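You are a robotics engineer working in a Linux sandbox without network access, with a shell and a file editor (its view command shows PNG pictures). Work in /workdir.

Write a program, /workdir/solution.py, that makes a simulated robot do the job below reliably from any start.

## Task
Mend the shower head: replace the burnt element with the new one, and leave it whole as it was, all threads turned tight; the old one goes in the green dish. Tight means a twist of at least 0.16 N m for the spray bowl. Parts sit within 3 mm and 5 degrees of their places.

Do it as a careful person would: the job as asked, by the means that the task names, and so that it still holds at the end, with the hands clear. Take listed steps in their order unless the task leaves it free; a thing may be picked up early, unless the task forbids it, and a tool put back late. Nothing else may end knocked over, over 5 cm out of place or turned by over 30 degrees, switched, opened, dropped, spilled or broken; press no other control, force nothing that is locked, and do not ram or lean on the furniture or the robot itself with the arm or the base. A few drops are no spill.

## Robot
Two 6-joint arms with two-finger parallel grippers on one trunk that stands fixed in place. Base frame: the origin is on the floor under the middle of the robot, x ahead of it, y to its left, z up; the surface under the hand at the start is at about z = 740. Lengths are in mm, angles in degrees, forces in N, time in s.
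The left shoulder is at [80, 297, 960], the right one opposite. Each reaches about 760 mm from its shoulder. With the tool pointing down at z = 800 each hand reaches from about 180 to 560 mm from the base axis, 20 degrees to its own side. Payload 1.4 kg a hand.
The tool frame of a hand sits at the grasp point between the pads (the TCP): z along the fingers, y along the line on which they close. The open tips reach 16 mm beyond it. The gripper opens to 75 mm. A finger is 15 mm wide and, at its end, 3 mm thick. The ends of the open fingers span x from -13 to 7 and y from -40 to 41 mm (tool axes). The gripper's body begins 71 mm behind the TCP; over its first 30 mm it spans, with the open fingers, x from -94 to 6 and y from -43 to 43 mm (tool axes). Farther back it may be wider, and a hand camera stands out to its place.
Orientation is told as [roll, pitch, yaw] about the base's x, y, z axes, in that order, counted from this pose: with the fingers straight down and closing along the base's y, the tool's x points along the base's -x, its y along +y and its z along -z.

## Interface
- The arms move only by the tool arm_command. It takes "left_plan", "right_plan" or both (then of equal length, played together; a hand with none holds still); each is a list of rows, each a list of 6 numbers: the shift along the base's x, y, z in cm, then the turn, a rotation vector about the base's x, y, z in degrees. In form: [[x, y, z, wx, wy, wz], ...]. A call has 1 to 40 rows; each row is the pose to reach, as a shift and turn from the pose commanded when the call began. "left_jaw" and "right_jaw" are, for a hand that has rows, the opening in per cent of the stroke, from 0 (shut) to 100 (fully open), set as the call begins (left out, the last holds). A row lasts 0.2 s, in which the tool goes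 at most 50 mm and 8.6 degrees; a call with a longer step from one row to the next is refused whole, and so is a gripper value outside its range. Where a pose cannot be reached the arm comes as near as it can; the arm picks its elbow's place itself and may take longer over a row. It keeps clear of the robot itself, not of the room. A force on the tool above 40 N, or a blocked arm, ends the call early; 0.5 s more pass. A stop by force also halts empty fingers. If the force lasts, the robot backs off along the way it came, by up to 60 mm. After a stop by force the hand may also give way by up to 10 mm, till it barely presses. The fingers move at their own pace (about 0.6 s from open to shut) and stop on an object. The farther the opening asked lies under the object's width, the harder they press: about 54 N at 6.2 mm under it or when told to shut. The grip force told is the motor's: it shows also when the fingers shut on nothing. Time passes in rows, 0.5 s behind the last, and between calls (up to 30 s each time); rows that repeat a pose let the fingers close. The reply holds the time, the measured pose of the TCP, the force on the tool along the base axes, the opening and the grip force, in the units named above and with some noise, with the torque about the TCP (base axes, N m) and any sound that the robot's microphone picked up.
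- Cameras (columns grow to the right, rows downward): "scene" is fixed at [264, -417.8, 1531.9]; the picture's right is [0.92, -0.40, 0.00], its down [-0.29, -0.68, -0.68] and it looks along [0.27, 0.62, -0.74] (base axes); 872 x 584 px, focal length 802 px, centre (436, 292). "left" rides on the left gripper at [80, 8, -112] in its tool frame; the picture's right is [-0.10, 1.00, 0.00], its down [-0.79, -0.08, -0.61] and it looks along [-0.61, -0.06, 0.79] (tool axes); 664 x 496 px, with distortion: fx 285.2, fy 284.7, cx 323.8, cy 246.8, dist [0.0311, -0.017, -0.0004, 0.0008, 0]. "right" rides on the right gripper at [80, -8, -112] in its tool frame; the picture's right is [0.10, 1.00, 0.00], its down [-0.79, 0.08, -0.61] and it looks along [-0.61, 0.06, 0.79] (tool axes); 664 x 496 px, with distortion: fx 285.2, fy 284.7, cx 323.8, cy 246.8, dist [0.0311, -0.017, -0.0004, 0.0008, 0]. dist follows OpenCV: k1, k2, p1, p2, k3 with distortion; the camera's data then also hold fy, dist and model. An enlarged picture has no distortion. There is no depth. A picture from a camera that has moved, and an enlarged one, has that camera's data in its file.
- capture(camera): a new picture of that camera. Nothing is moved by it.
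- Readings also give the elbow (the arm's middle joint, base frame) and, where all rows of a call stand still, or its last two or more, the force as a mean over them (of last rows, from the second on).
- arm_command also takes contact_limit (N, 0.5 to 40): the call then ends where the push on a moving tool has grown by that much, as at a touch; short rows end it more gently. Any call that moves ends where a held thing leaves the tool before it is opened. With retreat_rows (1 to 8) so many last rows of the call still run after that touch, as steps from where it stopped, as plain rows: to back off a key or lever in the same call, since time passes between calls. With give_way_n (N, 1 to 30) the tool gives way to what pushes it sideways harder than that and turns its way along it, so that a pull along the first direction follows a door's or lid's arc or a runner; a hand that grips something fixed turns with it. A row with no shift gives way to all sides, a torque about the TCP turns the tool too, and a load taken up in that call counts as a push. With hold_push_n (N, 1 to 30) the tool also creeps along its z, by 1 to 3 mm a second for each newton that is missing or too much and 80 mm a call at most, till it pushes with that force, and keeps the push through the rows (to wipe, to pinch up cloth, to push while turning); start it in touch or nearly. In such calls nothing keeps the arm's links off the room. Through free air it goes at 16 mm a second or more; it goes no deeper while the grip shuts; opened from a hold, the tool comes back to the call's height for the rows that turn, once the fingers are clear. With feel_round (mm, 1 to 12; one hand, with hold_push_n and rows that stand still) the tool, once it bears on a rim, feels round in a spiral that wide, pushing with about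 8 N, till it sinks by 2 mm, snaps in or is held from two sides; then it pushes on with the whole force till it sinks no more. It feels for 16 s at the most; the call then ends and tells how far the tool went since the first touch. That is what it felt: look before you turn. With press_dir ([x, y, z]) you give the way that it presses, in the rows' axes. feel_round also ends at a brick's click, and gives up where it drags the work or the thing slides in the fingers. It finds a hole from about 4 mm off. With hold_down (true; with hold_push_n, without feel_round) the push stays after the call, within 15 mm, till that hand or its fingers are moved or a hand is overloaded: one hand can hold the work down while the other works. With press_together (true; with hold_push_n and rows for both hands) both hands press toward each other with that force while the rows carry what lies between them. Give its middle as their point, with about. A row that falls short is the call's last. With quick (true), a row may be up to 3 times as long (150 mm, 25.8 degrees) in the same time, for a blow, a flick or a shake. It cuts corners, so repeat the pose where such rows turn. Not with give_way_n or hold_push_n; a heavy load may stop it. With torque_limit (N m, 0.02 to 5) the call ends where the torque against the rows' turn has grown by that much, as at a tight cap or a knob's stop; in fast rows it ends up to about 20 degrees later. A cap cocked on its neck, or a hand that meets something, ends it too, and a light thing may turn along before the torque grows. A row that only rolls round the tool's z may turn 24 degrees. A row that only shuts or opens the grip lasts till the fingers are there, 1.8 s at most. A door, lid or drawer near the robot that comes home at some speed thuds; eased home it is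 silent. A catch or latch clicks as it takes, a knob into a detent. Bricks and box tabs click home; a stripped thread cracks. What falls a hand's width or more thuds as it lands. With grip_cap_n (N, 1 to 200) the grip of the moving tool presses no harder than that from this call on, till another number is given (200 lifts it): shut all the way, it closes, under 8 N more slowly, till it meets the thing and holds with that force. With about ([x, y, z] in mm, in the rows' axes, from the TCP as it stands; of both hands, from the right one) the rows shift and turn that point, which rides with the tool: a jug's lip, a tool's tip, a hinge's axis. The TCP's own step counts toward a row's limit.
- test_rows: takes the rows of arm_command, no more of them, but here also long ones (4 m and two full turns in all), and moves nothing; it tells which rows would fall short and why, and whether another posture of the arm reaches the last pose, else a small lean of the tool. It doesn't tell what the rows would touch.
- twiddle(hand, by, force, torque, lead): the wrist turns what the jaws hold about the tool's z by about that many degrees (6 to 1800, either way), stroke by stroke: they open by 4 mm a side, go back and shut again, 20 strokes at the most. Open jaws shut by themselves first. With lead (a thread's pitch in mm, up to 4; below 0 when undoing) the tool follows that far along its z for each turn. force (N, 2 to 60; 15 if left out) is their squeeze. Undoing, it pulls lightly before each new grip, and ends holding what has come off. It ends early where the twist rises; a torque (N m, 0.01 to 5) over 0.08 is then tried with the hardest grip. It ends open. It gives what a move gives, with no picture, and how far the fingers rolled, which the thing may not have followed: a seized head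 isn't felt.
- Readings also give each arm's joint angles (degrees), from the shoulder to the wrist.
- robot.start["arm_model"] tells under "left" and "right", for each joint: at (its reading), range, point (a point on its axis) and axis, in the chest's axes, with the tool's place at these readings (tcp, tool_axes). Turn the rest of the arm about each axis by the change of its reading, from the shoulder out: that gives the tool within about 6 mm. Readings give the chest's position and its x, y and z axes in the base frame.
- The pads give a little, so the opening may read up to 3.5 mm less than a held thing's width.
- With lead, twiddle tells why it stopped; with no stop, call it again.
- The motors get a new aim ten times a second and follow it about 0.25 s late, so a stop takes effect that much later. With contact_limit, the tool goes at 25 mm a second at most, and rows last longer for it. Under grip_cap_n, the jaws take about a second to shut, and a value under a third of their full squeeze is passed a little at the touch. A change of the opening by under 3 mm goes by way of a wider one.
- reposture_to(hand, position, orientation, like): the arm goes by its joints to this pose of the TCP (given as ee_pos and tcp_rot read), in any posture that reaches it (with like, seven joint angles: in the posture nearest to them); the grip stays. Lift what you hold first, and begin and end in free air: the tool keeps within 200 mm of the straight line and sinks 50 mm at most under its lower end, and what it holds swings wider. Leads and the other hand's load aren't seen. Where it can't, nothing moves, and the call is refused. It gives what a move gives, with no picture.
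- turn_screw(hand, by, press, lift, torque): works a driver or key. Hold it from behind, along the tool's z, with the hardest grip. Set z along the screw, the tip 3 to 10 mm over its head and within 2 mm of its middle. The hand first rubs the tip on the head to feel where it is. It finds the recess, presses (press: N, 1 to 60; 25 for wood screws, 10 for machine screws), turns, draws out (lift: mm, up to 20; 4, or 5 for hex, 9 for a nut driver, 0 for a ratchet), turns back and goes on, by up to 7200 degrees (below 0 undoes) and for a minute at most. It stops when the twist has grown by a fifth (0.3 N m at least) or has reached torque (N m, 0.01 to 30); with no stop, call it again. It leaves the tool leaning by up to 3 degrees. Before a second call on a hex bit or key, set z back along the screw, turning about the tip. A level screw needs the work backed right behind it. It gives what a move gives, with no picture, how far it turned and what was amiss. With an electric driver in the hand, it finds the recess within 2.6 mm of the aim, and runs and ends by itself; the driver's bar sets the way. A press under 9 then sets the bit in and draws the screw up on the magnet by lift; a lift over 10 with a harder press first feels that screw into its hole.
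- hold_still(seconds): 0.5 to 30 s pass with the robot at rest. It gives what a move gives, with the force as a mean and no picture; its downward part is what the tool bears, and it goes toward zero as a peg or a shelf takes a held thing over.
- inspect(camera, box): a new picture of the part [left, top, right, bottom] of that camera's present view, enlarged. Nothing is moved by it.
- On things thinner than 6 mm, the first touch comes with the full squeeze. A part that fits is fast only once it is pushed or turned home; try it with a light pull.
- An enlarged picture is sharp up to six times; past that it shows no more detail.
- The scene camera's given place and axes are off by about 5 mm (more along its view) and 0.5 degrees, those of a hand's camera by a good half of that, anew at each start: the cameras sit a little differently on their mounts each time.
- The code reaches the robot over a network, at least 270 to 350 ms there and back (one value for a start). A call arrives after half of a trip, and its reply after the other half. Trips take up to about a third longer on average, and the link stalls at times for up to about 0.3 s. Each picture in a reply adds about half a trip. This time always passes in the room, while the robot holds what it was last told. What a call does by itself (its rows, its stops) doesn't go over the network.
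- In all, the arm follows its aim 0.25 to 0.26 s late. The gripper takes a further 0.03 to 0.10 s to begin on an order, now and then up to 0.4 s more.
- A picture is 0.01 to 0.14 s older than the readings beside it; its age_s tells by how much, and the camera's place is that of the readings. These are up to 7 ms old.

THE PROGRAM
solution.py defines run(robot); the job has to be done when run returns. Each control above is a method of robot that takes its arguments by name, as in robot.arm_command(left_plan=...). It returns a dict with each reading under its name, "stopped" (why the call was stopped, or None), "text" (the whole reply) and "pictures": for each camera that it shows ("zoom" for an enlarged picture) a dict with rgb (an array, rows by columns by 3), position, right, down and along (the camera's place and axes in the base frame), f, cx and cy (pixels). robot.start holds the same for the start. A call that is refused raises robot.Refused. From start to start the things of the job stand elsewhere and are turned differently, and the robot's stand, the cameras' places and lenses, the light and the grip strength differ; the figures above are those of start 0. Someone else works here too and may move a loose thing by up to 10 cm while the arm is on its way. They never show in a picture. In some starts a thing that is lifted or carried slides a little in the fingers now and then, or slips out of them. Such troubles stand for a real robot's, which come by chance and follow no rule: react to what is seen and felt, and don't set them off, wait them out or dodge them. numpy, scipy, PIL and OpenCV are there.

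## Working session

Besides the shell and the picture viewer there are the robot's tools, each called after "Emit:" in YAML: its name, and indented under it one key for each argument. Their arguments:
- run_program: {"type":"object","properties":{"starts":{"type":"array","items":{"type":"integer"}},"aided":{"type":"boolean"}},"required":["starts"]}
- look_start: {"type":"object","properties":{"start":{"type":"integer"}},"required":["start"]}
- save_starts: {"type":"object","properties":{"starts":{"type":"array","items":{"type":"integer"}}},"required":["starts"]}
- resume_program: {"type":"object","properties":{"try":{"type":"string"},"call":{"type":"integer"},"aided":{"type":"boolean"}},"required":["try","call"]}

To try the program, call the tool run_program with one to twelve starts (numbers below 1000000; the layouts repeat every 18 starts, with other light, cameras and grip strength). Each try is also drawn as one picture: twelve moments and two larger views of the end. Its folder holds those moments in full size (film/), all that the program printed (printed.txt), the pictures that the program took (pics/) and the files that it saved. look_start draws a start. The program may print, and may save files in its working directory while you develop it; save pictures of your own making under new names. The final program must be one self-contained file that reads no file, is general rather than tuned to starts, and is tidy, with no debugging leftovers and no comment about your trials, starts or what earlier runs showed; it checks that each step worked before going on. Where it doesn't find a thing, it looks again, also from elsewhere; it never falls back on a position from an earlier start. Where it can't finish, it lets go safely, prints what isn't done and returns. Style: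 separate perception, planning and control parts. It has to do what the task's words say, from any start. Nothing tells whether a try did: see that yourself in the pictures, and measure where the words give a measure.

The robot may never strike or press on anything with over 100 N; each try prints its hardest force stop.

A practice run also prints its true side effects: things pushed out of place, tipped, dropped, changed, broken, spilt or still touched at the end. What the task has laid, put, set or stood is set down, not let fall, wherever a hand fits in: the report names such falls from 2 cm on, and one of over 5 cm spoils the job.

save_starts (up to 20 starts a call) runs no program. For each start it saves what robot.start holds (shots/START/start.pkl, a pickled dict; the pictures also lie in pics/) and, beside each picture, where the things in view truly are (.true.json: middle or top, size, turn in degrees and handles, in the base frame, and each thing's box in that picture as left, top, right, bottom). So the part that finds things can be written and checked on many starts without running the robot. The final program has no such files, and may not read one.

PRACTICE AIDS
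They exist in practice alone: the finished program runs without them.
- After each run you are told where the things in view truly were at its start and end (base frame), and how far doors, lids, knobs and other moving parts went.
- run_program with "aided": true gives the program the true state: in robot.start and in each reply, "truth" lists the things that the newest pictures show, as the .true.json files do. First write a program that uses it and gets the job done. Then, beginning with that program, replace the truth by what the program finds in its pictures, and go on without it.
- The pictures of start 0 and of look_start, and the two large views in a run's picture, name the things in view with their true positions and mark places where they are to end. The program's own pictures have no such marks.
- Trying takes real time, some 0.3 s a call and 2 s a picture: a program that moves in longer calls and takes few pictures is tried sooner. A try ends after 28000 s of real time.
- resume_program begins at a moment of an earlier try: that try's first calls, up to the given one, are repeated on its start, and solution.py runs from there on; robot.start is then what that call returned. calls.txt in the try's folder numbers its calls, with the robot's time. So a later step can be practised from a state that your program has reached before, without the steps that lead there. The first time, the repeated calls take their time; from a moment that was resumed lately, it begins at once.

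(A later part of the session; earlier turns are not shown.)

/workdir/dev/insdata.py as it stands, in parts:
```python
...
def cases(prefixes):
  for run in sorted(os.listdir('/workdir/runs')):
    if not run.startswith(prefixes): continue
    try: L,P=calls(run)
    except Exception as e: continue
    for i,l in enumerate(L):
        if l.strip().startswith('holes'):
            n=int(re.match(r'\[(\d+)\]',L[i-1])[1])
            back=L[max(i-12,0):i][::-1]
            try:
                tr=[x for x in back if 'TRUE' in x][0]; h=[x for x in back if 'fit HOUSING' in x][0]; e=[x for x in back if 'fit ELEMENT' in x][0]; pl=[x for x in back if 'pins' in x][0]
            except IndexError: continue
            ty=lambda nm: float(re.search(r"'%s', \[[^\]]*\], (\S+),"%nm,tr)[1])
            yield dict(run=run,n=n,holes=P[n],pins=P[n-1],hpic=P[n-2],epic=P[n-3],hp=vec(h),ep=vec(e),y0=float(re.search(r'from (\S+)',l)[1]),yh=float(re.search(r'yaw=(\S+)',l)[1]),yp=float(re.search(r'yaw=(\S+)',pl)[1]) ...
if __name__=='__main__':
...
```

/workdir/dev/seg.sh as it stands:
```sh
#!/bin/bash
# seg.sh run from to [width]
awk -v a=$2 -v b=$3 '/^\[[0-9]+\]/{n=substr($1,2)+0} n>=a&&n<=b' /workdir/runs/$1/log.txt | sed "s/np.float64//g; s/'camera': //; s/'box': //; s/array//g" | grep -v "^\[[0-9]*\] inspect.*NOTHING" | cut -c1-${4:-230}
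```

```bash
cd /workdir; dev/seg.sh 036_start39 163 300 215 | grep -v "inspect\|   fit \|dots" | sed "s/'shower housing'/H/; s/'new element'/N/"
```

```text
[163] t=417.2 arm_ left 16 [ 89.3 138.8  80.7  -0.   -0.   28.1]  -> p=[516.7, 98.7, 868.5] r=[-12.5, -52.7, -5.2] F=[3.5, -1.4, -2.1] Tz=-0.07 w=30.8 g=40.0 
      TRUE [(N, [521.0, 91.0, 857.0], 89.0, 1), (H, [556.0, 89.0, 774.0], -89.0, 0)]
    see_in_housing (N, ([-3. ,  1.4, 80.4]), ([-0.1,  0.7]), -0.9, None)
[166] t=421.5 arm_ left 8 [  3.   -1.4 -20.4   0.    0.    0. ]  -> p=[516.8, 98.0, 848.8] r=[-12.1, -52.0, -5.4] F=[-0.9, 0.8, 1.0] Tz=-0.05 w=30.8 g=40.4 
      TRUE [(N, [521.0, 91.0, 838.0], 89.0, 1), (H, [556.0, 89.0, 774.0], -89.0, 0)]
    see_in_housing (N, ([-2.7,  1.6, 61.2]), ([0.8, 0.1]), -0.8, None)
      pins yaw=2.3 share=0.60 n=476
      holes yaw=4.6 from 1.1
      TRUE [(N, [521.0, 91.0, 838.0], 89.0, 1), (H, [556.0, 89.0, 774.0], -89.0, 0)]
    see_in_housing (N, ([-2.5,  1.8, 61. ]), ([0.8, 0.1]), -2.3, None)
[173] t=428.9 arm_ left 8 [  2.   -2.  -19.1   0.2  -0.8   2.3]  -> p=[518.4, 96.7, 828.7] r=[-11.9, -52.5, -3.3] F=[-1.5, 1.6, 1.6] Tz=-0.03 w=30.8 g=40.4 
      TRUE [(N, [524.0, 92.0, 818.0], 91.0, 1), (H, [556.0, 89.0, 774.0], -89.0, 0)]
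    see_in_housing (N, ([ 0.1,  2.4, 41.3]), ([-0.2,  0.2]), -0.1, None)
[176] t=433.3 arm_ left 9 [ 0.  -2.4  0.7  0.   0.   0. ]  -> p=[519.5, 94.4, 830.8] r=[-11.9, -52.7, -3.3] F=[0.1, 0.3, 1.0] Tz=-0.04 w=30.8 g=40.1 
      TRUE [(N, [524.0, 89.0, 820.0], 91.0, 1), (H, [556.0, 89.0, 774.0], -89.0, 0)]
    see_in_housing (N, ([ 0.8, -0.3, 43.5]), ([-0.2,  0.4]), -0.0, None)
[179] t=436.8 arm_ left 3 [ 0.  0. -7.  0.  0.  0.]  -> p=[520.2, 93.9, 824.6] r=[-11.9, -52.7, -3.2] F=[0.5, 0.4, 2.4] Tz=-0.04 w=30.8 g=39.9 
[180] t=439.2 arm_ left 8 [0. 0. 0. 0. 0. 0.] {'hold_push_n': 4.0, 'press_dir': [0, 0, -1]} -> p=[522.9, 93.8, 823.4] r=[-12.2, -53.6, -2.7] F=[-2.0, 1.6, 4.3] Tz=0.0 w=30.7 g=39.8 
      TRUE [(N, [526.0, 89.0, 813.0], 91.0, 3), (H, [556.0, 89.0, 774.0], -89.0, 0)]
    see_in_housing (N, ([ 1.3, -0.4, 36.8]), ([ 2.6, -0.3]), 0.1, None)
[183] t=442.7 arm_ left 3 [ 0.  0. 10.  0.  0.  0.]  -> p=[521.6, 93.9, 828.1] r=[-12.1, -53.4, -2.9] F=[-0.1, 0.4, -3.0] Tz=-0.02 w=30.7 g=40.7 
      TRUE [(N, [525.0, 89.0, 817.0], 91.0, 3), (H, [556.0, 89.0, 774.0], -89.0, 0)]
    see_in_housing (N, ([-0.4,  0.3, 40.1]), ([ 3.5, -0.6]), 0.1, None)
[186] t=447.3 arm_ left 10 [-2.   0.5  1.4 -0.4 -3.5 -3.6]  -> p=[517.5, 94.7, 831.0] r=[-13.0, -56.1, -4.8] F=[-1.6, 1.1, 0.9] Tz=0.03 w=30.7 g=40.3 
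      TRUE [(N, [521.0, 87.0, 821.0], 88.0, 1), (H, [556.0, 89.0, 774.0], -89.0, 0)]
    see_in_housing (N, ([-3.1, -1.8, 44.7]), ([0.2, 0.4]), -3.0, None)
[189] t=451.9 arm_ left 8 [ 2.9  2.  -2.7  0.   0.   0. ]  -> p=[519.7, 97.3, 827.7] r=[-13.0, -56.0, -4.9] F=[-1.9, 1.0, 1.8] Tz=0.03 w=30.7 g=40.1 
      TRUE [(N, [523.0, 90.0, 818.0], 88.0, 1), (H, [556.0, 89.0, 774.0], -89.0, 0)]
    see_in_housing (N, ([-1.5,  0.8, 41.1]), ([1. , 0.1]), -3.0, None)
[192] t=456.4 arm_ left 9 [ 1.5 -0.7  0.9  0.   0.   0. ]  -> p=[521.1, 96.7, 828.1] r=[-13.0, -55.9, -4.9] F=[-2.1, 0.6, 1.5] Tz=0.05 w=30.7 g=40.1 
      TRUE [(N, [524.0, 90.0, 818.0], 88.0, 1), (H, [556.0, 89.0, 774.0], -89.0, 0)]
    see_in_housing (N, ([-0.2,  0.3, 41.4]), ([1.2, 0.1]), -3.0, None)
[195] t=459.9 arm_ left 3 [ 0.  0. -7.  0.  0.  0.]  -> p=[521.8, 96.1, 822.8] r=[-13.0, -56.0, -4.9] F=[-4.8, 1.4, 5.2] Tz=0.08 w=30.7 g=40.6 
[196] t=462.2 arm_ left 8 [0. 0. 0. 0. 0. 0.] {'hold_push_n': 4.0, 'press_dir': [0, 0, -1]} -> p=[522.2, 95.9, 822.5] r=[-13.0, -56.1, -5.0] F=[-5.9, 1.8, 5.2] Tz=0.13 w=30.7 g=39.6 
      TRUE [(N, [526.0, 89.0, 813.0], 88.0, 1), (H, [557.0, 89.0, 774.0], -90.0, 0)]
    see_in_housing (N, ([ 0.8, -0.3, 35.9]), ([0.8, 0.1]), -3.1, None)
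[199] t=465.8 arm_ left 3 [ 0.  0. 10.  0.  0.  0.]  -> p=[523.5, 95.0, 830.2] r=[-13.3, -56.8, -4.8] F=[-0.3, -0.8, -1.8] Tz=0.01 w=30.7 g=40.3 
      TRUE [(N, [527.0, 89.0, 820.0], 88.0, 1), (H, [556.0, 90.0, 774.0], -90.0, 0)]
    see_in_housing (N, ([ 3. , -1.6, 42.9]), ([-0.3,  0.6]), -3.2, None)
[202] t=470.3 arm_ left 10 [-3.2  0.2 -1.   0.6  0.4  6.7]  -> p=[518.3, 96.4, 830.9] r=[-10.8, -55.9, -1.3] F=[-0.6, 1.4, 1.8] Tz=-0.04 w=30.7 g=40.1 
      TRUE [(N, [522.0, 92.0, 821.0], 94.0, 1), (H, [556.0, 90.0, 774.0], -90.0, 0)]
    see_in_housing (N, ([-2.7,  2.7, 44.6]), ([ 1.3, -0.9]), 2.5, None)
[205] t=474.5 arm_ left 8 [ 2.9 -2.5 -2.6  0.   0.   0. ]  -> p=[520.0, 93.9, 827.3] r=[-10.6, -55.8, -1.4] F=[-1.6, 2.1, 1.2] Tz=-0.02 w=30.7 g=40.0 
      TRUE [(N, [524.0, 90.0, 817.0], 94.0, 1), (H, [556.0, 90.0, 774.0], -90.0, 0)]
    see_in_housing (N, ([-1.1,  0.5, 41.2]), ([ 1. , -1.1]), 2.5, None)
[208] t=478.9 arm_ left 9 [ 0.8 -0.6  1.3  0.   0.   0. ]  -> p=[521.8, 93.4, 828.0] r=[-10.6, -55.7, -1.4] F=[-3.2, 2.1, 0.7] Tz=-0.06 w=30.7 g=40.5 
      TRUE [(N, [525.0, 89.0, 819.0], 94.0, 1), (H, [556.0, 90.0, 774.0], -90.0, 0)]
    see_in_housing (N, ([ 0.3, -0.1, 41.7]), ([ 1.2, -1.1]), 2.6, None)
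[211] t=482.6 arm_ left 3 [ 0.  0. -7.  0.  0.  0.]  -> p=[522.4, 93.4, 822.8] r=[-10.6, -55.8, -1.3] F=[-3.6, 2.3, 5.4] Tz=-0.04 w=30.7 g=40.5 
[212] t=484.9 arm_ left 8 [0. 0. 0. 0. 0. 0.] {'hold_push_n': 4.0, 'press_dir': [0, 0, -1]} -> p=[522.8, 93.1, 822.4] r=[-10.6, -56.0, -1.2] F=[-4.2, 2.4, 5.8] Tz=-0.1 w=30.7 g=40.2 
      TRUE [(N, [526.0, 89.0, 814.0], 94.0, 1), (H, [557.0, 89.0, 774.0], -89.0, 0)]
    see_in_housing (N, ([ 0.7, -0.3, 37. ]), ([ 1., -1.]), 2.7, None)
[215] t=488.2 arm_ left 3 [ 0.  0. 10.  0.  0.  0.]  -> p=[524.3, 92.9, 831.0] r=[-11.3, -56.6, -0.6] F=[0.5, -1.2, -2.3] Tz=-0.02 w=30.7 g=40.0 
      TRUE [(N, [527.0, 88.0, 821.0], 94.0, 1), (H, [557.0, 89.0, 774.0], -89.0, 0)]
    see_in_housing (N, ([ 1.7, -1.2, 43.9]), ([ 1.2, -0.8]), 2.8, None)
[218] t=493.4 arm_ left 11 [-2.4  2.7 -2.2 -0.8 -1.2 -9.8]  -> p=[519.6, 95.5, 828.4] r=[-13.1, -56.8, -7.6] F=[-2.2, 1.0, 1.5] Tz=0.03 w=30.7 g=39.9 
      TRUE [(N, [523.0, 88.0, 819.0], 86.0, 1), (H, [557.0, 89.0, 774.0], -89.0, 0)]
    see_in_housing (N, ([-2.3, -1.1, 41.8]), ([ 1.2, -0.1]), -5.8, None)
[221] t=498.0 arm_ left 8 [2.2 1.2 0.2 0.  0.  0. ]  -> p=[521.5, 97.4, 828.5] r=[-13.1, -56.7, -7.6] F=[-2.6, -0.5, 1.5] Tz=0.01 w=30.7 g=40.8 
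      TRUE [(N, [525.0, 90.0, 819.0], 86.0, 1), (H, [557.0, 89.0, 774.0], -89.0, 0)]
    see_in_housing (N, ([-0.2,  0.7, 42. ]), ([ 1.4, -0.2]), -5.8, None)
[224] t=501.3 arm_ left 3 [ 0.  0. -7.  0.  0.  0.]  -> p=[522.5, 97.1, 823.6] r=[-13.3, -56.8, -7.5] F=[-1.7, -0.4, 3.2] Tz=0.05 w=30.7 g=39.6 
[225] t=503.7 arm_ left 8 [0. 0. 0. 0. 0. 0.] {'hold_push_n': 4.0, 'press_dir': [0, 0, -1]} -> p=[523.5, 96.3, 823.1] r=[-13.4, -57.2, -7.5] F=[-4.7, 1.2, 4.9] Tz=0.08 w=30.7 g=40.1 
      TRUE [(N, [527.0, 89.0, 814.0], 86.0, 2), (H, [557.0, 89.0, 774.0], -90.0, 0)]
    see_in_housing (N, ([ 0.4, -0.5, 37.2]), ([ 2.1, -0.4]), -6.0, None)
[228] t=506.9 arm_ left 3 [ 0.  0. 10.  0.  0.  0.]  -> p=[524.5, 96.1, 830.5] r=[-13.6, -57.7, -7.3] F=[0.4, -1.4, -3.0] Tz=0.02 w=30.7 g=40.0 
      TRUE [(N, [527.0, 89.0, 820.0], 86.0, 2), (H, [557.0, 89.0, 774.0], -90.0, 0)]
    see_in_housing (N, ([ 1.2, -0.9, 43.2]), ([ 2. , -0.2]), -6.1, None)
[231] t=512.2 arm_ left 12 [-3.1 -0.7 -1.4  0.2 -2.  13.1]  -> p=[519.2, 96.4, 829.0] r=[-11.3, -58.8, 2.6] F=[-2.4, 1.9, 0.5] Tz=-0.01 w=30.7 g=40.6 
      TRUE [(N, [522.0, 93.0, 820.0], 98.0, 1), (H, [557.0, 89.0, 774.0], -90.0, 0)]
    see_in_housing (N, ([-3.2,  4.1, 43.7]), ([ 0.6, -0.7]), 5.7, None)
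[234] t=516.6 arm_ left 8 [ 3.5 -3.7 -1.7  0.   0.   0. ]  -> p=[522.5, 92.8, 827.1] r=[-11.3, -58.8, 2.6] F=[-3.2, 1.7, 1.2] Tz=-0.03 w=30.7 g=40.2 
      TRUE [(N, [525.0, 89.0, 819.0], 98.0, 1), (H, [557.0, 89.0, 774.0], -90.0, 0)]
    see_in_housing (N, ([-0.2,  0.2, 41.8]), ([ 0.6, -0.7]), 5.7, None)
[237] t=520.1 arm_ left 3 [ 0.  0. -7.  0.  0.  0.]  -> p=[523.7, 92.9, 822.8] r=[-11.3, -59.0, 2.8] F=[-4.1, 1.5, 5.4] Tz=-0.05 w=30.7 g=39.7 
[238] t=522.5 arm_ left 8 [0. 0. 0. 0. 0. 0.] {'hold_push_n': 4.0, 'press_dir': [0, 0, -1]} -> p=[524.2, 93.4, 822.5] r=[-11.4, -59.3, 3.1] F=[-5.1, 2.3, 7.2] Tz=-0.08 w=30.7 g=39.6 
      TRUE [(N, [526.0, 88.0, 815.0], 98.0, 1), (H, [557.0, 90.0, 774.0], -90.0, 0)]
    see_in_housing (N, ([ 0.5, -0.7, 38. ]), ([ 0.9, -0.7]), 6.0, None)
[241] t=525.7 arm_ left 3 [ 0.  0. 10.  0.  0.  0.]  -> p=[525.0, 92.7, 829.4] r=[-11.8, -59.7, 3.4] F=[-0.3, 0.3, -2.3] Tz=-0.01 w=30.7 g=39.8 
Trouble: the new element doesn't click in
[243] t=536.7 arm_ left 38 [-85.  131.  -26.3  93.2  42.6 -99.2]  -> p=[438.4, 222.5, 805.7] r=[-5.8, 25.2, -125.4] F=[-0.4, 0.1, 2.0] Tz=0.05 w=30.7 g=40.0 
[245] t=539.5 arm_ left 5 [  1.1   1.6 -19.1   1.6  -0.2  -1.1]  -> p=[439.9, 224.1, 786.7] r=[-6.8, 26.5, -126.8] F=[-0.6, 0.2, 1.7] Tz=0.03 w=30.7 g=40.1 
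[246] t=543.9 arm_ left 18 [0. 0. 0. 0. 0. 0.] {'hold_push_n': 2.0, 'press_dir': [0, 0, -1]} -> p=[440.7, 225.3, 768.3] r=[-7.1, 27.4, -127.2] F=[-0.7, -0.6, 2.7] Tz=0.04 w=30.7 g=40.1 
[247] t=545.3 arm_ left 2 [0. 0. 0. 0. 0. 0.] {'left_jaw': 62.666666666666664} -> p=[440.9, 224.9, 767.8] r=[-7.0, 27.5, -127.3] F=[-0.7, 0.8, 2.1] Tz=0.02 w=46.8 g=0.0 
[248] t=546.7 arm_ left 3 [ 0.  0. 30.  0.  0.  0.]  -> p=[441.1, 224.7, 793.7] r=[-6.9, 27.5, -127.2] F=[0.6, -0.5, -2.0] Tz=0.03 w=46.8 g=0.1 
      TRUE [('heating chamber', [478.0, 317.0, 780.0], -59.0, 0), (N, [455.0, 224.0, 768.0], -40.0, 90), ('spray bowl', [634.0, 323.0, 788.0], 115.0, 0), ('burnt element', [507.0, -167.0, 772.0], -103.0,
    put_down (([462. , 257.9, 768. ]), None)
Trouble: the new element sits badly in the fingers
[250] t=550.2 arm_ left 9 [-12.9 -30.6 106.6   0.    0.    0. ]  -> p=[430.3, 194.6, 900.9] r=[-7.4, 27.7, -128.3] F=[0.4, -1.2, -1.1] Tz=-0.05 w=46.8 g=0.0 
[251] t=556.9 arm_ left 29 [-265.3  305.4   59.1   18.3   46.6 -166.1] {'left_jaw': 100.0} -> p=[162.7, 498.2, 961.7] r=[-0.2, -5.1, 59.7] F=[1.5, 2.0, 0.9] Tz=-0.05 w=74.6 g=0.1 
    best_grasp ('left', N, (Grasp(yaw=0, lean=54.0, hold=None), (9.266109532588722)))
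[252] t=563.6 arm_ left 29 [ 276.9 -275.7 -145.3  -30.9  -48.7  166.9] {'left_jaw': 100.0} -> p=[438.8, 223.5, 817.4] r=[0.8, 32.0, -122.3] F=[0.6, 1.0, 1.3] Tz=0.01 w=74.6 g=0.1 
[254] t=568.3 arm_ left 9 [  0.9  -3.1 -27.5   2.   -0.3  -1.8] {'left_jaw': 62.666666666666664} -> p=[439.1, 220.7, 789.1] r=[0.0, 33.9, -124.4] F=[-2.7, 1.8, 1.8] Tz=0.05 w=46.6 g=0.1 
[256] t=571.8 arm_ left 8 [  1.5   1.6 -20.   -0.6   0.6  -0.4]  -> p=[440.8, 222.5, 770.1] r=[-0.5, 33.9, -125.3] F=[-2.6, 1.6, 1.2] Tz=0.0 w=46.6 g=0.0 
[258] t=575.2 arm_ left 8 [ 0.3  2.7 -1.5 -0.9  0.2  0.5]  -> p=[441.9, 226.4, 769.6] r=[-0.2, 33.4, -124.7] F=[-2.6, 2.0, 2.3] Tz=0.05 w=46.6 g=0.2 
      pins yaw=-49.9 share=0.32 n=217
[261] t=579.3 arm_ left 2 [0. 0. 0. 0. 0. 0.] {'grip_cap_n': 45.0, 'left_jaw': 0.0} -> p=[442.3, 225.9, 769.2] r=[0.0, 33.3, -124.7] F=[-0.6, -1.0, 2.3] Tz=0.01 w=30.7 g=39.9 
      TRUE [(N, [454.0, 224.0, 768.0], -41.0, 90)]
    take (N, 900, None)
[262] t=587.6 arm_ left 37 [ 13.6  34.5 105.6 -92.  -42.7  91.8]  -> p=[454.3, 259.0, 870.7] r=[0.9, -53.3, -7.1] F=[1.2, 0.5, -0.2] Tz=-0.06 w=30.7 g=39.9 
[263] t=591.2 arm_ left 14 [  66.6 -164.   -12.6   -0.5   -0.5   -0.3]  -> p=[522.8, 94.6, 860.8] r=[0.6, -54.9, -7.1] F=[-3.1, 2.9, -0.1] Tz=-0.05 w=30.7 g=39.8 
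      TRUE [(N, [530.0, 92.0, 850.0], 90.0, 7), (H, [558.0, 90.0, 774.0], -90.0, 0)]
    see_in_housing (N, ([ 6.7,  4.5, 73.7]), ([-3.6, -6. ]), -0.0, None)
[266] t=595.9 arm_ left 9 [ -3.9  -0.2 -12.9  -6.2   3.1   0. ]  -> p=[517.1, 97.1, 846.3] r=[-8.9, -51.7, 1.1] F=[-0.7, 0.4, 1.6] Tz=-0.02 w=30.7 g=39.8 
      TRUE [(N, [522.0, 91.0, 834.0], 89.0, 1), (H, [558.0, 90.0, 774.0], -90.0, 0)]
    see_in_housing (N, ([-2.1,  2. , 57.6]), ([-0.8, -0.9]), 0.7, None)
      pins yaw=1.3 share=0.66 n=471
      holes yaw=4.1 from 4.6
      TRUE [(N, [523.0, 91.0, 834.0], 89.0, 1), (H, [558.0, 90.0, 774.0], -90.0, 0)]
    see_in_housing (N, ([-2.1,  2. , 57.5]), ([-0.7, -0.9]), -2.8, None)
[273] t=604.3 arm_ left 8 [  2.7  -1.6 -15.2  -1.    0.6   2.8]  -> p=[518.3, 93.8, 830.7] r=[-11.2, -50.5, 5.0] F=[-2.6, 1.8, 1.2] Tz=-0.02 w=30.7 g=40.0 
      TRUE [(N, [524.0, 89.0, 818.0], 92.0, 1), (H, [558.0, 90.0, 774.0], -90.0, 0)]
    see_in_housing (N, ([-1. , -0.5, 41.1]), ([0.9, 0.7]), -0.7, None)
[276] t=609.1 arm_ left 9 [1.  0.7 0.9 0.  0.  0. ]  -> p=[520.4, 94.9, 832.3] r=[-11.4, -50.7, 5.4] F=[-0.6, -0.1, 1.3] Tz=-0.04 w=30.7 g=40.0 
      TRUE [(N, [526.0, 89.0, 820.0], 92.0, 1), (H, [558.0, 90.0, 774.0], -90.0, 0)]
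    see_in_housing (N, ([ 0.4, -1.5, 43. ]), ([0.7, 0.9]), -0.5, None)
[279] t=613.6 arm_ left 8 [-0.5  1.4 -0.9  0.   0.   0. ]  -> p=[519.9, 95.7, 832.2] r=[-11.5, -50.8, 5.4] F=[0.6, -0.6, 1.6] Tz=0.02 w=30.7 g=39.7 
      TRUE [(N, [525.0, 89.0, 819.0], 92.0, 1), (H, [558.0, 90.0, 774.0], -90.0, 0)]
    see_in_housing (N, ([-0.3, -0.9, 42.4]), ([0.7, 0.9]), -0.4, None)
[282] t=617.1 arm_ left 3 [ 0.  0. -7.  0.  0.  0.]  -> p=[520.7, 95.9, 826.0] r=[-11.5, -51.0, 5.6] F=[0.2, 0.7, 1.8] Tz=-0.01 w=30.7 g=39.4 
[283] t=619.5 arm_ left 8 [0. 0. 0. 0. 0. 0.] {'hold_push_n': 4.0, 'press_dir': [0, 0, -1]} -> p=[520.9, 96.2, 819.5] r=[-11.2, -50.9, 5.5] F=[-3.7, 0.7, 5.0] Tz=0.01 w=30.7 g=39.6 ['heard: snap']
[284] t=620.9 arm_ left 2 [0. 0. 0. 0. 0. 0.] {'left_jaw': 73.33333333333333} -> p=[520.8, 95.9, 818.3] r=[-11.1, -50.9, 5.4] F=[0.0, -0.4, 1.7] Tz=-0.05 w=54.8 g=0.0 
[285] t=622.3 arm_ left 3 [ 0.  0. 30.  0.  0.  0.]  -> p=[522.6, 94.5, 846.9] r=[-11.7, -51.5, 5.8] F=[0.0, 0.6, -3.0] Tz=-0.04 w=54.8 g=0.0 
      TRUE [(N, [526.0, 89.0, 808.0], 92.0, 0), (H, [558.0, 90.0, 774.0], -90.0, 0)]
    see_in_housing (N, ([ 0.1,  0.1, 31.1]), ([ 0. , -0.1]), -0.2, None)
[288] t=625.8 hold left   {'seconds': 0.5} -> p=[522.6, 94.6, 847.1] r=[-11.7, -51.5, 5.8] F=[0.6, 0.7, -1.8] Tz=-0.04 w=54.8 g=0.0 
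=== checkpoint insert_new at call 288
##### refit_chamber t=625.8 undone=900
    best_grasp ('left', 'chamber', (Grasp(yaw=(2.2176004449409645), lean=(30.0), hold=None), (11.32455532033676)))
[289] t=629.1 arm_ left 11 [-47.3 221.5  -7.3   1.4  24.5   5.5] {'left_jaw': 100.0} -> p=[477.6, 318.7, 843.7] r=[-6.1, -28.1, 8.8] F=[-0.6, 0.0, 0.1] Tz=0.05 w=74.9 g=0.2 
[291] t=632.8 arm_ left 9 [ -3.   -1.8 -28.1  -0.4   0.1  -3.5] {'left_jaw': 100.0} -> p=[470.2, 315.5, 814.3] r=[-6.6, -26.5, 5.5] F=[-1.4, 0.5, 1.6] Tz=0.06 w=74.9 g=0.1 
[293] t=636.4 arm_ left 9 [ 4.   2.2  1.8  0.1 -1.3 -0.2] {'left_jaw': 100.0} -> p=[474.9, 317.7, 816.6] r=[-6.7, -28.1, 5.2] F=[0.4, -0.9, 1.7] Tz=0.04 w=74.9 g=0.0 
[295] t=639.8 arm_ left 8 [ -0.7  -0.1 -22.8  -0.1   0.2   0.3]  -> p=[473.8, 316.7, 793.8] r=[-6.6, -28.1, 5.2] F=[0.0, 0.2, 1.1] Tz=0.02 w=74.9 g=0.1 
[297] t=642.8 arm_ left 2 [0. 0. 0. 0. 0. 0.] {'grip_cap_n': 30.0, 'left_jaw': 0.0} -> p=[474.9, 317.5, 793.3] r=[-6.7, -28.1, 5.2] F=[-3.4, -0.4, 1.4] Tz=0.01 w=52.6 g=28.0 
      TRUE [('heating chamber', [478.0, 317.0, 780.0], -59.0, 0)]
    take ('chamber', 900, None)
[298] t=647.7 arm_ left 20 [  51.8 -221.6  105.6    0.     0.   -25.3]  -> p=[527.7, 96.0, 899.9] r=[-6.7, -28.7, -20.7] F=[-4.9, 2.1, -1.0] Tz=-0.07 w=52.6 g=27.5 
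      TRUE [('heating chamber', [532.0, 90.0, 884.0], -85.0, 0), (H, [558.0, 90.0, 774.0], -90.0, 0)]
    see_in_housing ('chamber', ([  5.6,   0.4, 104.2]), ([ 0.4, -0.3]), -3.5, None)
```

```bash
cd /workdir; dev/seg.sh 036_start39 335 385 215 | grep -v "inspect" | sed "s/'shower housing'/H/; s/'new element'/N/"
```

```text
[335] t=712.6 arm_ left 7 [  3.4  -0.7 -12.6   0.    0.    0. ]  -> p=[522.8, 95.5, 928.4] r=[-8.0, -35.6, -16.3] F=[-0.6, 0.6, 0.8] Tz=-0.02 w=32.7 g=39.1 
      fit BOWL p=[523.7  95.1 852.7] d=[-0.   0.  -0.1] tilt=[ 2.9 -1.4 57.2] yaw=155.6 share=0.77 n=277
      dots p=[523.7  95.  852.9] tilt=[ 2.7 -1.3] yaw=155.6 share=0.98 n=92
      fit BOWL p=[525.   93.4 861.8] d=[ 1.1 -0.6  0.3] tilt=[ 0.2 -0.2 57.3] yaw=0.0 share=0.81 n=158
      dots p=[524.5  92.8 862.3] tilt=[ 0.3 -0.3] yaw=-28.0 share=0.94 n=49
      fit HOUSING_SIDE p=[523.5  93.8 758.4] d=[-0.5 -0.2  0. ] tilt=[ 0.  -0.  57.3] yaw=4.1 share=0.59 n=257
      TRUE [('spray bowl', [528.0, 88.0, 892.0], 92.0, 0), (H, [558.0, 90.0, 774.0], -90.0, 0)]
    see_in_housing ('spray bowl', ([  0.9,  -1.1, 103.9]), ([ 0.3, -0.3]), -32.1, None)
[338] t=717.4 arm_ left 7 [-1.   1.1 -5.9  0.   0.   0. ]  -> p=[522.1, 97.1, 923.0] r=[-8.0, -35.7, -16.1] F=[-0.7, -0.4, 0.2] Tz=-0.04 w=32.7 g=38.9 
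      fit BOWL p=[523.3  97.1 847.4] d=[-0.   0.  -0.1] tilt=[ 2.8 -1.3 57.2] yaw=155.8 share=0.77 n=275
      dots p=[523.4  97.1 847.5] tilt=[ 2.7 -1.2] yaw=155.8 share=0.98 n=92
      fit BOWL p=[523.7  94.  856.5] d=[-0.3  0.  -0.4] tilt=[ 0.2 -0.2 57.3] yaw=0.0 share=0.82 n=180
      dots p=[523.2  93.3 857.1] tilt=[ 0.2 -0.2] yaw=-28.1 share=0.94 n=50
      fit HOUSING_SIDE p=[523.4  93.9 758.5] d=[-0.5 -0.1  0. ] tilt=[ 0.   0.  57.3] yaw=4.1 share=0.59 n=250
      TRUE [('spray bowl', [526.0, 89.0, 886.0], 92.0, 0), (H, [558.0, 90.0, 774.0], -90.0, 0)]
    see_in_housing ('spray bowl', ([-0.3, -0.6, 98.6]), ([ 0.2, -0.2]), -32.2, None)
[341] t=723.8 arm_ left 11 [ -3.3   2.2 -40.8  -1.2  -2.7  -0.4]  -> p=[518.3, 100.0, 881.1] r=[-8.5, -38.5, -15.8] F=[-0.7, -0.1, -0.2] Tz=0.0 w=32.7 g=39.9 
      fit BOWL p=[522.8  98.1 805.7] d=[-0.   0.  -0.1] tilt=[ 0.3 -0.1 57.3] yaw=155.5 share=0.74 n=264
      dots p=[522.9  98.  805.8] tilt=[ 0.1 -0. ] yaw=155.5 share=0.98 n=92
      fit BOWL p=[523.1  95.4 815.3] d=[-0.8  1.4 -0. ] tilt=[-2.4  1.  57.2] yaw=0.0 share=0.80 n=298
      dots p=[522.9  94.9 815.8] tilt=[-2.4  1. ] yaw=-27.9 share=0.98 n=95
      fit HOUSING_SIDE p=[523.3  93.8 758.5] d=[-0.6 -0.2  0. ] tilt=[ 0.  -0.  57.3] yaw=4.1 share=0.50 n=166
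      TRUE [('spray bowl', [524.0, 91.0, 845.0], 92.0, 3), (H, [558.0, 90.0, 774.0], -90.0, 0)]
    see_in_housing ('spray bowl', ([-0.4,  1.1, 57.3]), ([-2.4,  1.1]), -32.0, None)
[344] t=729.3 arm_ left 7 [ 0.3 -1.  -6.4 -0.  -0.1  0. ]  -> p=[519.0, 98.4, 874.0] r=[-8.5, -38.5, -15.9] F=[-0.1, -1.0, 0.6] Tz=0.03 w=32.7 g=38.6 
      fit BOWL p=[523.6  96.5 798.4] d=[-0.1  0.  -0.1] tilt=[ 0.3 -0.1 57.3] yaw=155.3 share=0.71 n=256
      dots p=[523.7  96.5 798.5] tilt=[ 0.1 -0.1] yaw=155.3 share=0.97 n=91
      fit BOWL p=[524.5  95.  808.2] d=[ 0.6  1.  -0.3] tilt=[-2.3  1.  57.2] yaw=0.0 share=0.75 n=295
      dots p=[524.2  94.4 808.7] tilt=[-2.4  0.9] yaw=-27.9 share=0.96 n=96
      fit HOUSING_SIDE p=[523.4  93.8 758.5] d=[-0.6 -0.2  0.1] tilt=[ 0.  -0.  57.3] yaw=4.1 share=0.52 n=134
      TRUE [('spray bowl', [525.0, 91.0, 838.0], 92.0, 3), (H, [558.0, 90.0, 774.0], -90.0, 0)]
    see_in_housing ('spray bowl', ([ 0.9,  0.5, 50.2]), ([-2.4,  1.1]), -32.0, None)
[347] t=735.2 arm_ left 9 [-1.  -0.5  0.8 -0.1 -0.1  0. ]  -> p=[517.9, 98.2, 875.7] r=[-8.5, -38.7, -15.9] F=[0.1, -0.7, 1.1] Tz=0.03 w=32.7 g=39.1 
      fit BOWL p=[522.6  96.  799.6] d=[-0.1  0.  -0.1] tilt=[ 0.1 -0.  57.3] yaw=155.2 share=0.72 n=257
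      dots p=[522.7  96.  799.7] tilt=[-0.1  0. ] yaw=155.2 share=0.97 n=91
      fit BOWL p=[523.9  95.3 809.3] d=[-0.1  1.3 -0.5] tilt=[-2.6  1.1 57.2] yaw=0.0 share=0.75 n=294
      dots p=[523.6  94.7 809.8] tilt=[-2.6  1. ] yaw=-27.9 share=0.96 n=97
      fit HOUSING_SIDE p=[523.3  93.9 758.5] d=[-0.6 -0.1  0.1] tilt=[ 0.   0.  57.3] yaw=4.1 share=0.49 n=132
      TRUE [('spray bowl', [525.0, 91.0, 839.0], 92.0, 3), (H, [558.0, 90.0, 774.0], -90.0, 0)]
    see_in_housing ('spray bowl', ([ 0.4,  0.8, 51.3]), ([-2.6,  1.2]), -32.0, None)
[350] t=740.9 arm_ left 8 [-0.2 -0.9 -0.3  0.   0.1  0. ]  -> p=[518.2, 97.2, 875.0] r=[-8.5, -38.7, -16.0] F=[-0.2, 0.3, 0.9] Tz=0.01 w=32.7 g=39.3 
      fit BOWL p=[522.6  95.4 799.2] d=[-0.1  0.1 -0.1] tilt=[ 0.1 -0.  57.3] yaw=155.2 share=0.71 n=256
      dots p=[522.7  95.3 799.4] tilt=[-0.  0.] yaw=155.2 share=0.97 n=91
      fit BOWL p=[524.2  94.9 809.1] d=[ 0.3  0.9 -0.3] tilt=[-2.5  1.1 57.2] yaw=0.0 share=0.77 n=299
      dots p=[523.9  94.3 809.6] tilt=[-2.6  1.1] yaw=-28.0 share=0.99 n=99
      fit HOUSING_SIDE p=[523.4  93.9 758.5] d=[-0.6 -0.1  0.1] tilt=[ 0.  -0.  57.3] yaw=4.1 share=0.50 n=132
      TRUE [('spray bowl', [525.0, 91.0, 839.0], 92.0, 3), (H, [558.0, 90.0, 774.0], -90.0, 0)]
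    see_in_housing ('spray bowl', ([ 0.6,  0.4, 51.1]), ([-2.6,  1.3]), -32.1, None)
[353] t=746.5 arm_ left 10 [0. 0. 0. 0. 0. 0.] {'hold_push_n': 3.0, 'press_dir': [0, 0, -1]} -> p=[520.7, 96.2, 866.6] r=[-8.7, -39.6, -15.9] F=[-2.6, 1.2, 4.0] Tz=-0.01 w=32.7 g=35.1 
      fit BOWL p=[522.3  95.2 791.1] d=[-4.2  1.6  0. ] tilt=[ 2.9 -1.  57.2] yaw=155.1 share=0.71 n=261
      dots p=[522.4  95.1 791.2] tilt=[ 2.7 -0.9] yaw=154.5 share=0.79 n=75
      fit BOWL p=[524.   94.5 801.4] d=[0.  0.5 0.1] tilt=[ 0.1  0.1 57.3] yaw=-0.0 share=0.73 n=307
      dots p=[523.7  93.9 802. ] tilt=[-0. -0.] yaw=-28.5 share=0.75 n=77
      fit HOUSING_SIDE p=[523.6  93.9 758.5] d=[-0.3 -0.1  0.1] tilt=[ 0.   0.  57.3] yaw=4.1 share=0.58 n=129
      TRUE [('spray bowl', [526.0, 90.0, 831.0], 91.0, 0), (H, [558.0, 90.0, 774.0], -89.0, 0)]
    see_in_housing ('spray bowl', ([ 0.1,  0. , 43.5]), ([-0.1, -0. ]), -32.6, None)
[356] t=753.5 arm_ left 17 [  1.9   0.9   0.   -0.   -0.  -75. ]  -> p=[524.1, 95.8, 875.8] r=[-8.9, -40.4, -89.1] F=[-3.9, 4.3, 11.4] Tz=0.06 w=32.7 g=34.8 
[357] t=754.9 arm_ left 2 [0. 0. 0. 0. 0. 0.] {'left_jaw': 76.0} -> p=[522.2, 95.6, 870.2] r=[-9.2, -40.5, -90.2] F=[2.9, 1.3, 8.5] Tz=0.05 w=56.6 g=0.0 
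[358] t=762.3 arm_ left 33 [ -1.9  -7.8  27.6  18.1  -7.6 130.7]  -> p=[520.6, 87.5, 894.5] r=[11.0, -36.8, 28.3] F=[-3.0, 3.1, -0.3] Tz=-0.04 w=57.0 g=0.1 
      fit BOWL p=[519.8  98.7 789.3] d=[  2.8  -2.  -11.3] tilt=[ 5.9 -4.7 56.8] yaw=81.3 share=0.19 n=70
      dots p=[523.3 102.  789.4] tilt=[ 4.2 -5.1] yaw=89.4 share=0.10 n=10
Trouble: the spray bowl isn't where it was
[360] t=768.5 arm_ right 21 [-250.6 -403.   -36.6    0.3   37.  -116.6] {'right_jaw': 100.0} -> p=[167.0, -499.8, 960.8] r=[0.5, -5.8, -58.9] F=[0.5, -2.2, 1.1] Tz=0.02 w=74.9 g=0.1 
[361] t=774.2 arm_ left 24 [-355.6  412.6   65.8  -29.8   15.6   26.8] {'left_jaw': 100.0} -> p=[166.8, 503.6, 958.1] r=[0.6, -5.8, 61.1] F=[1.3, 2.7, 0.9] Tz=0.06 w=74.9 g=0.0 
[362] capture {'scene'}
      resting BOWL at [579.9 147.2 752. ] p=[579.9 147.2 752. ] tilt=[ 0.   0.  57.3] share=0.00 n=0
[364] t=791.5 arm_ left 13 [ 282.6 -165.6    5.1    1.9   -4.   -55.6]  -> p=[449.1, 336.3, 964.1] r=[-0.3, -10.4, 4.4] F=[-3.0, 0.1, -1.0] Tz=-0.02 w=74.9 g=0.1 
[365] capture {'left'}
      resting BOWL at [597.1  28.3 752. ] p=[602.1  40.9 748.6] tilt=[-1.4 -2.4 57.2] share=0.14 n=56
      resting BOWL at [655.3  -0.2 752. ] p=[682.2 -22.9 794.2] tilt=[-46.2  33.8  -2.7] share=0.14 n=58
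[368] t=805.2 arm_ left 13 [-283.3  164.    -4.1   -2.7    4.8   55.6] {'left_jaw': 100.0} -> p=[165.8, 500.1, 959.4] r=[0.2, -4.8, 61.0] F=[1.3, 1.9, 0.4] Tz=-0.01 w=74.9 g=0.0 
[369] t=809.6 arm_ left 18 [ 268.2 -355.2    1.2    3.5  -10.6  -83.3]  -> p=[432.1, 144.9, 960.9] r=[-0.3, -14.5, -23.5] F=[-3.4, 2.0, -1.2] Tz=-0.05 w=74.9 g=0.0 
[370] capture {'left'}
      resting BOWL at [554.2  80.7 752. ] p=[552.1  87.6 753.8] tilt=[ 0.9 -2.  57.3] share=0.20 n=83
[372] t=824.6 arm_ left 18 [-267.5  355.5   -1.3   -3.    10.    83.3] {'left_jaw': 100.0} -> p=[167.2, 501.7, 958.9] r=[0.4, -5.5, 60.9] F=[1.2, 2.0, 1.4] Tz=0.06 w=74.9 g=0.1 
[373] t=829.5 arm_ right 20 [269.1 391.   -0.2  -3.3  -9.7  85.8]  -> p=[435.3, -106.8, 962.3] r=[0.3, -15.3, 27.0] F=[-4.0, -2.0, -2.3] Tz=0.05 w=74.9 g=0.0 
[374] capture {'right'}
[375] t=844.1 arm_ right 20 [-269.9 -392.9   -2.3    2.9   11.   -86.8] {'right_jaw': 100.0} -> p=[164.3, -502.5, 958.6] r=[-0.7, -4.6, -60.4] F=[1.1, -2.8, 0.7] Tz=0.01 w=74.9 g=0.1 
[376] t=849.9 arm_ right 25 [262.8 524.9  -2.2  -2.2 -17.5 101.1]  -> p=[427.9, 25.5, 957.7] r=[0.7, -20.4, 41.0] F=[-4.5, -3.3, -1.2] Tz=0.01 w=74.9 g=0.0 
[377] capture {'right'}
      resting BOWL at [570.3 142.1 752. ] p=[570.3 142.1 752. ] tilt=[ 0.   0.  57.3] share=0.00 n=0
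[379] t=867.3 arm_ right 25 [-262.4 -525.9    2.2    2.2   17.3 -100.5] {'right_jaw': 100.0} -> p=[165.8, -502.6, 958.1] r=[-0.6, -4.6, -59.7] F=[1.4, -2.0, 0.7] Tz=-0.01 w=74.9 g=0.0 
[380] capture {'scene'}
      resting BOWL at [579.9 147.2 752. ] p=[579.9 147.2 752. ] tilt=[ 0.   0.  57.3] share=0.00 n=0
Trouble: the spray bowl isn't to be seen
[382] capture {'scene'}
      resting BOWL at [579.9 147.2 752. ] p=[579.9 147.2 752. ] tilt=[ 0.   0.  57.3] share=0.00 n=0
[384] t=897.7 arm_ left 13 [ 282.5 -163.1    4.3    2.4   -4.2  -55.2]  -> p=[449.5, 337.6, 963.8] r=[-0.2, -10.4, 4.7] F=[-4.3, 0.1, -1.7] Tz=-0.04 w=74.9 g=0.0 
[385] capture {'left'}
```

```bash
cd /workdir; ls; wc -l src/*.py; cat build.py
```

```text
build.py
dev
kin.py
mont.py
pics
runs
shots
solution.py
src
start0
  105 src/a_geometry.py
   82 src/b_models.py
   59 src/b_parts.py
  207 src/c_view.py
  218 src/d_find.py
  164 src/e_plan.py
  213 src/f_control.py
  351 src/g_bench.py
  544 src/h_job.py
 1943 total
"""build.py [driver.py [state file]] : concatenates the sources into solution.py"""
import sys,glob
s=''.join(open(f).read() for f in sorted(glob.glob('/workdir/src/*.py')))
if len(sys.argv)>1:
    s+=open('/workdir/dev/trace.py').read()
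    if len(sys.argv)>2: s+='STATE='+open(sys.argv[2]).read()+'\n'
    s+=open(sys.argv[1]).read()
open('/workdir/solution.py','w').write(s); compile(s,'solution.py','exec')
```

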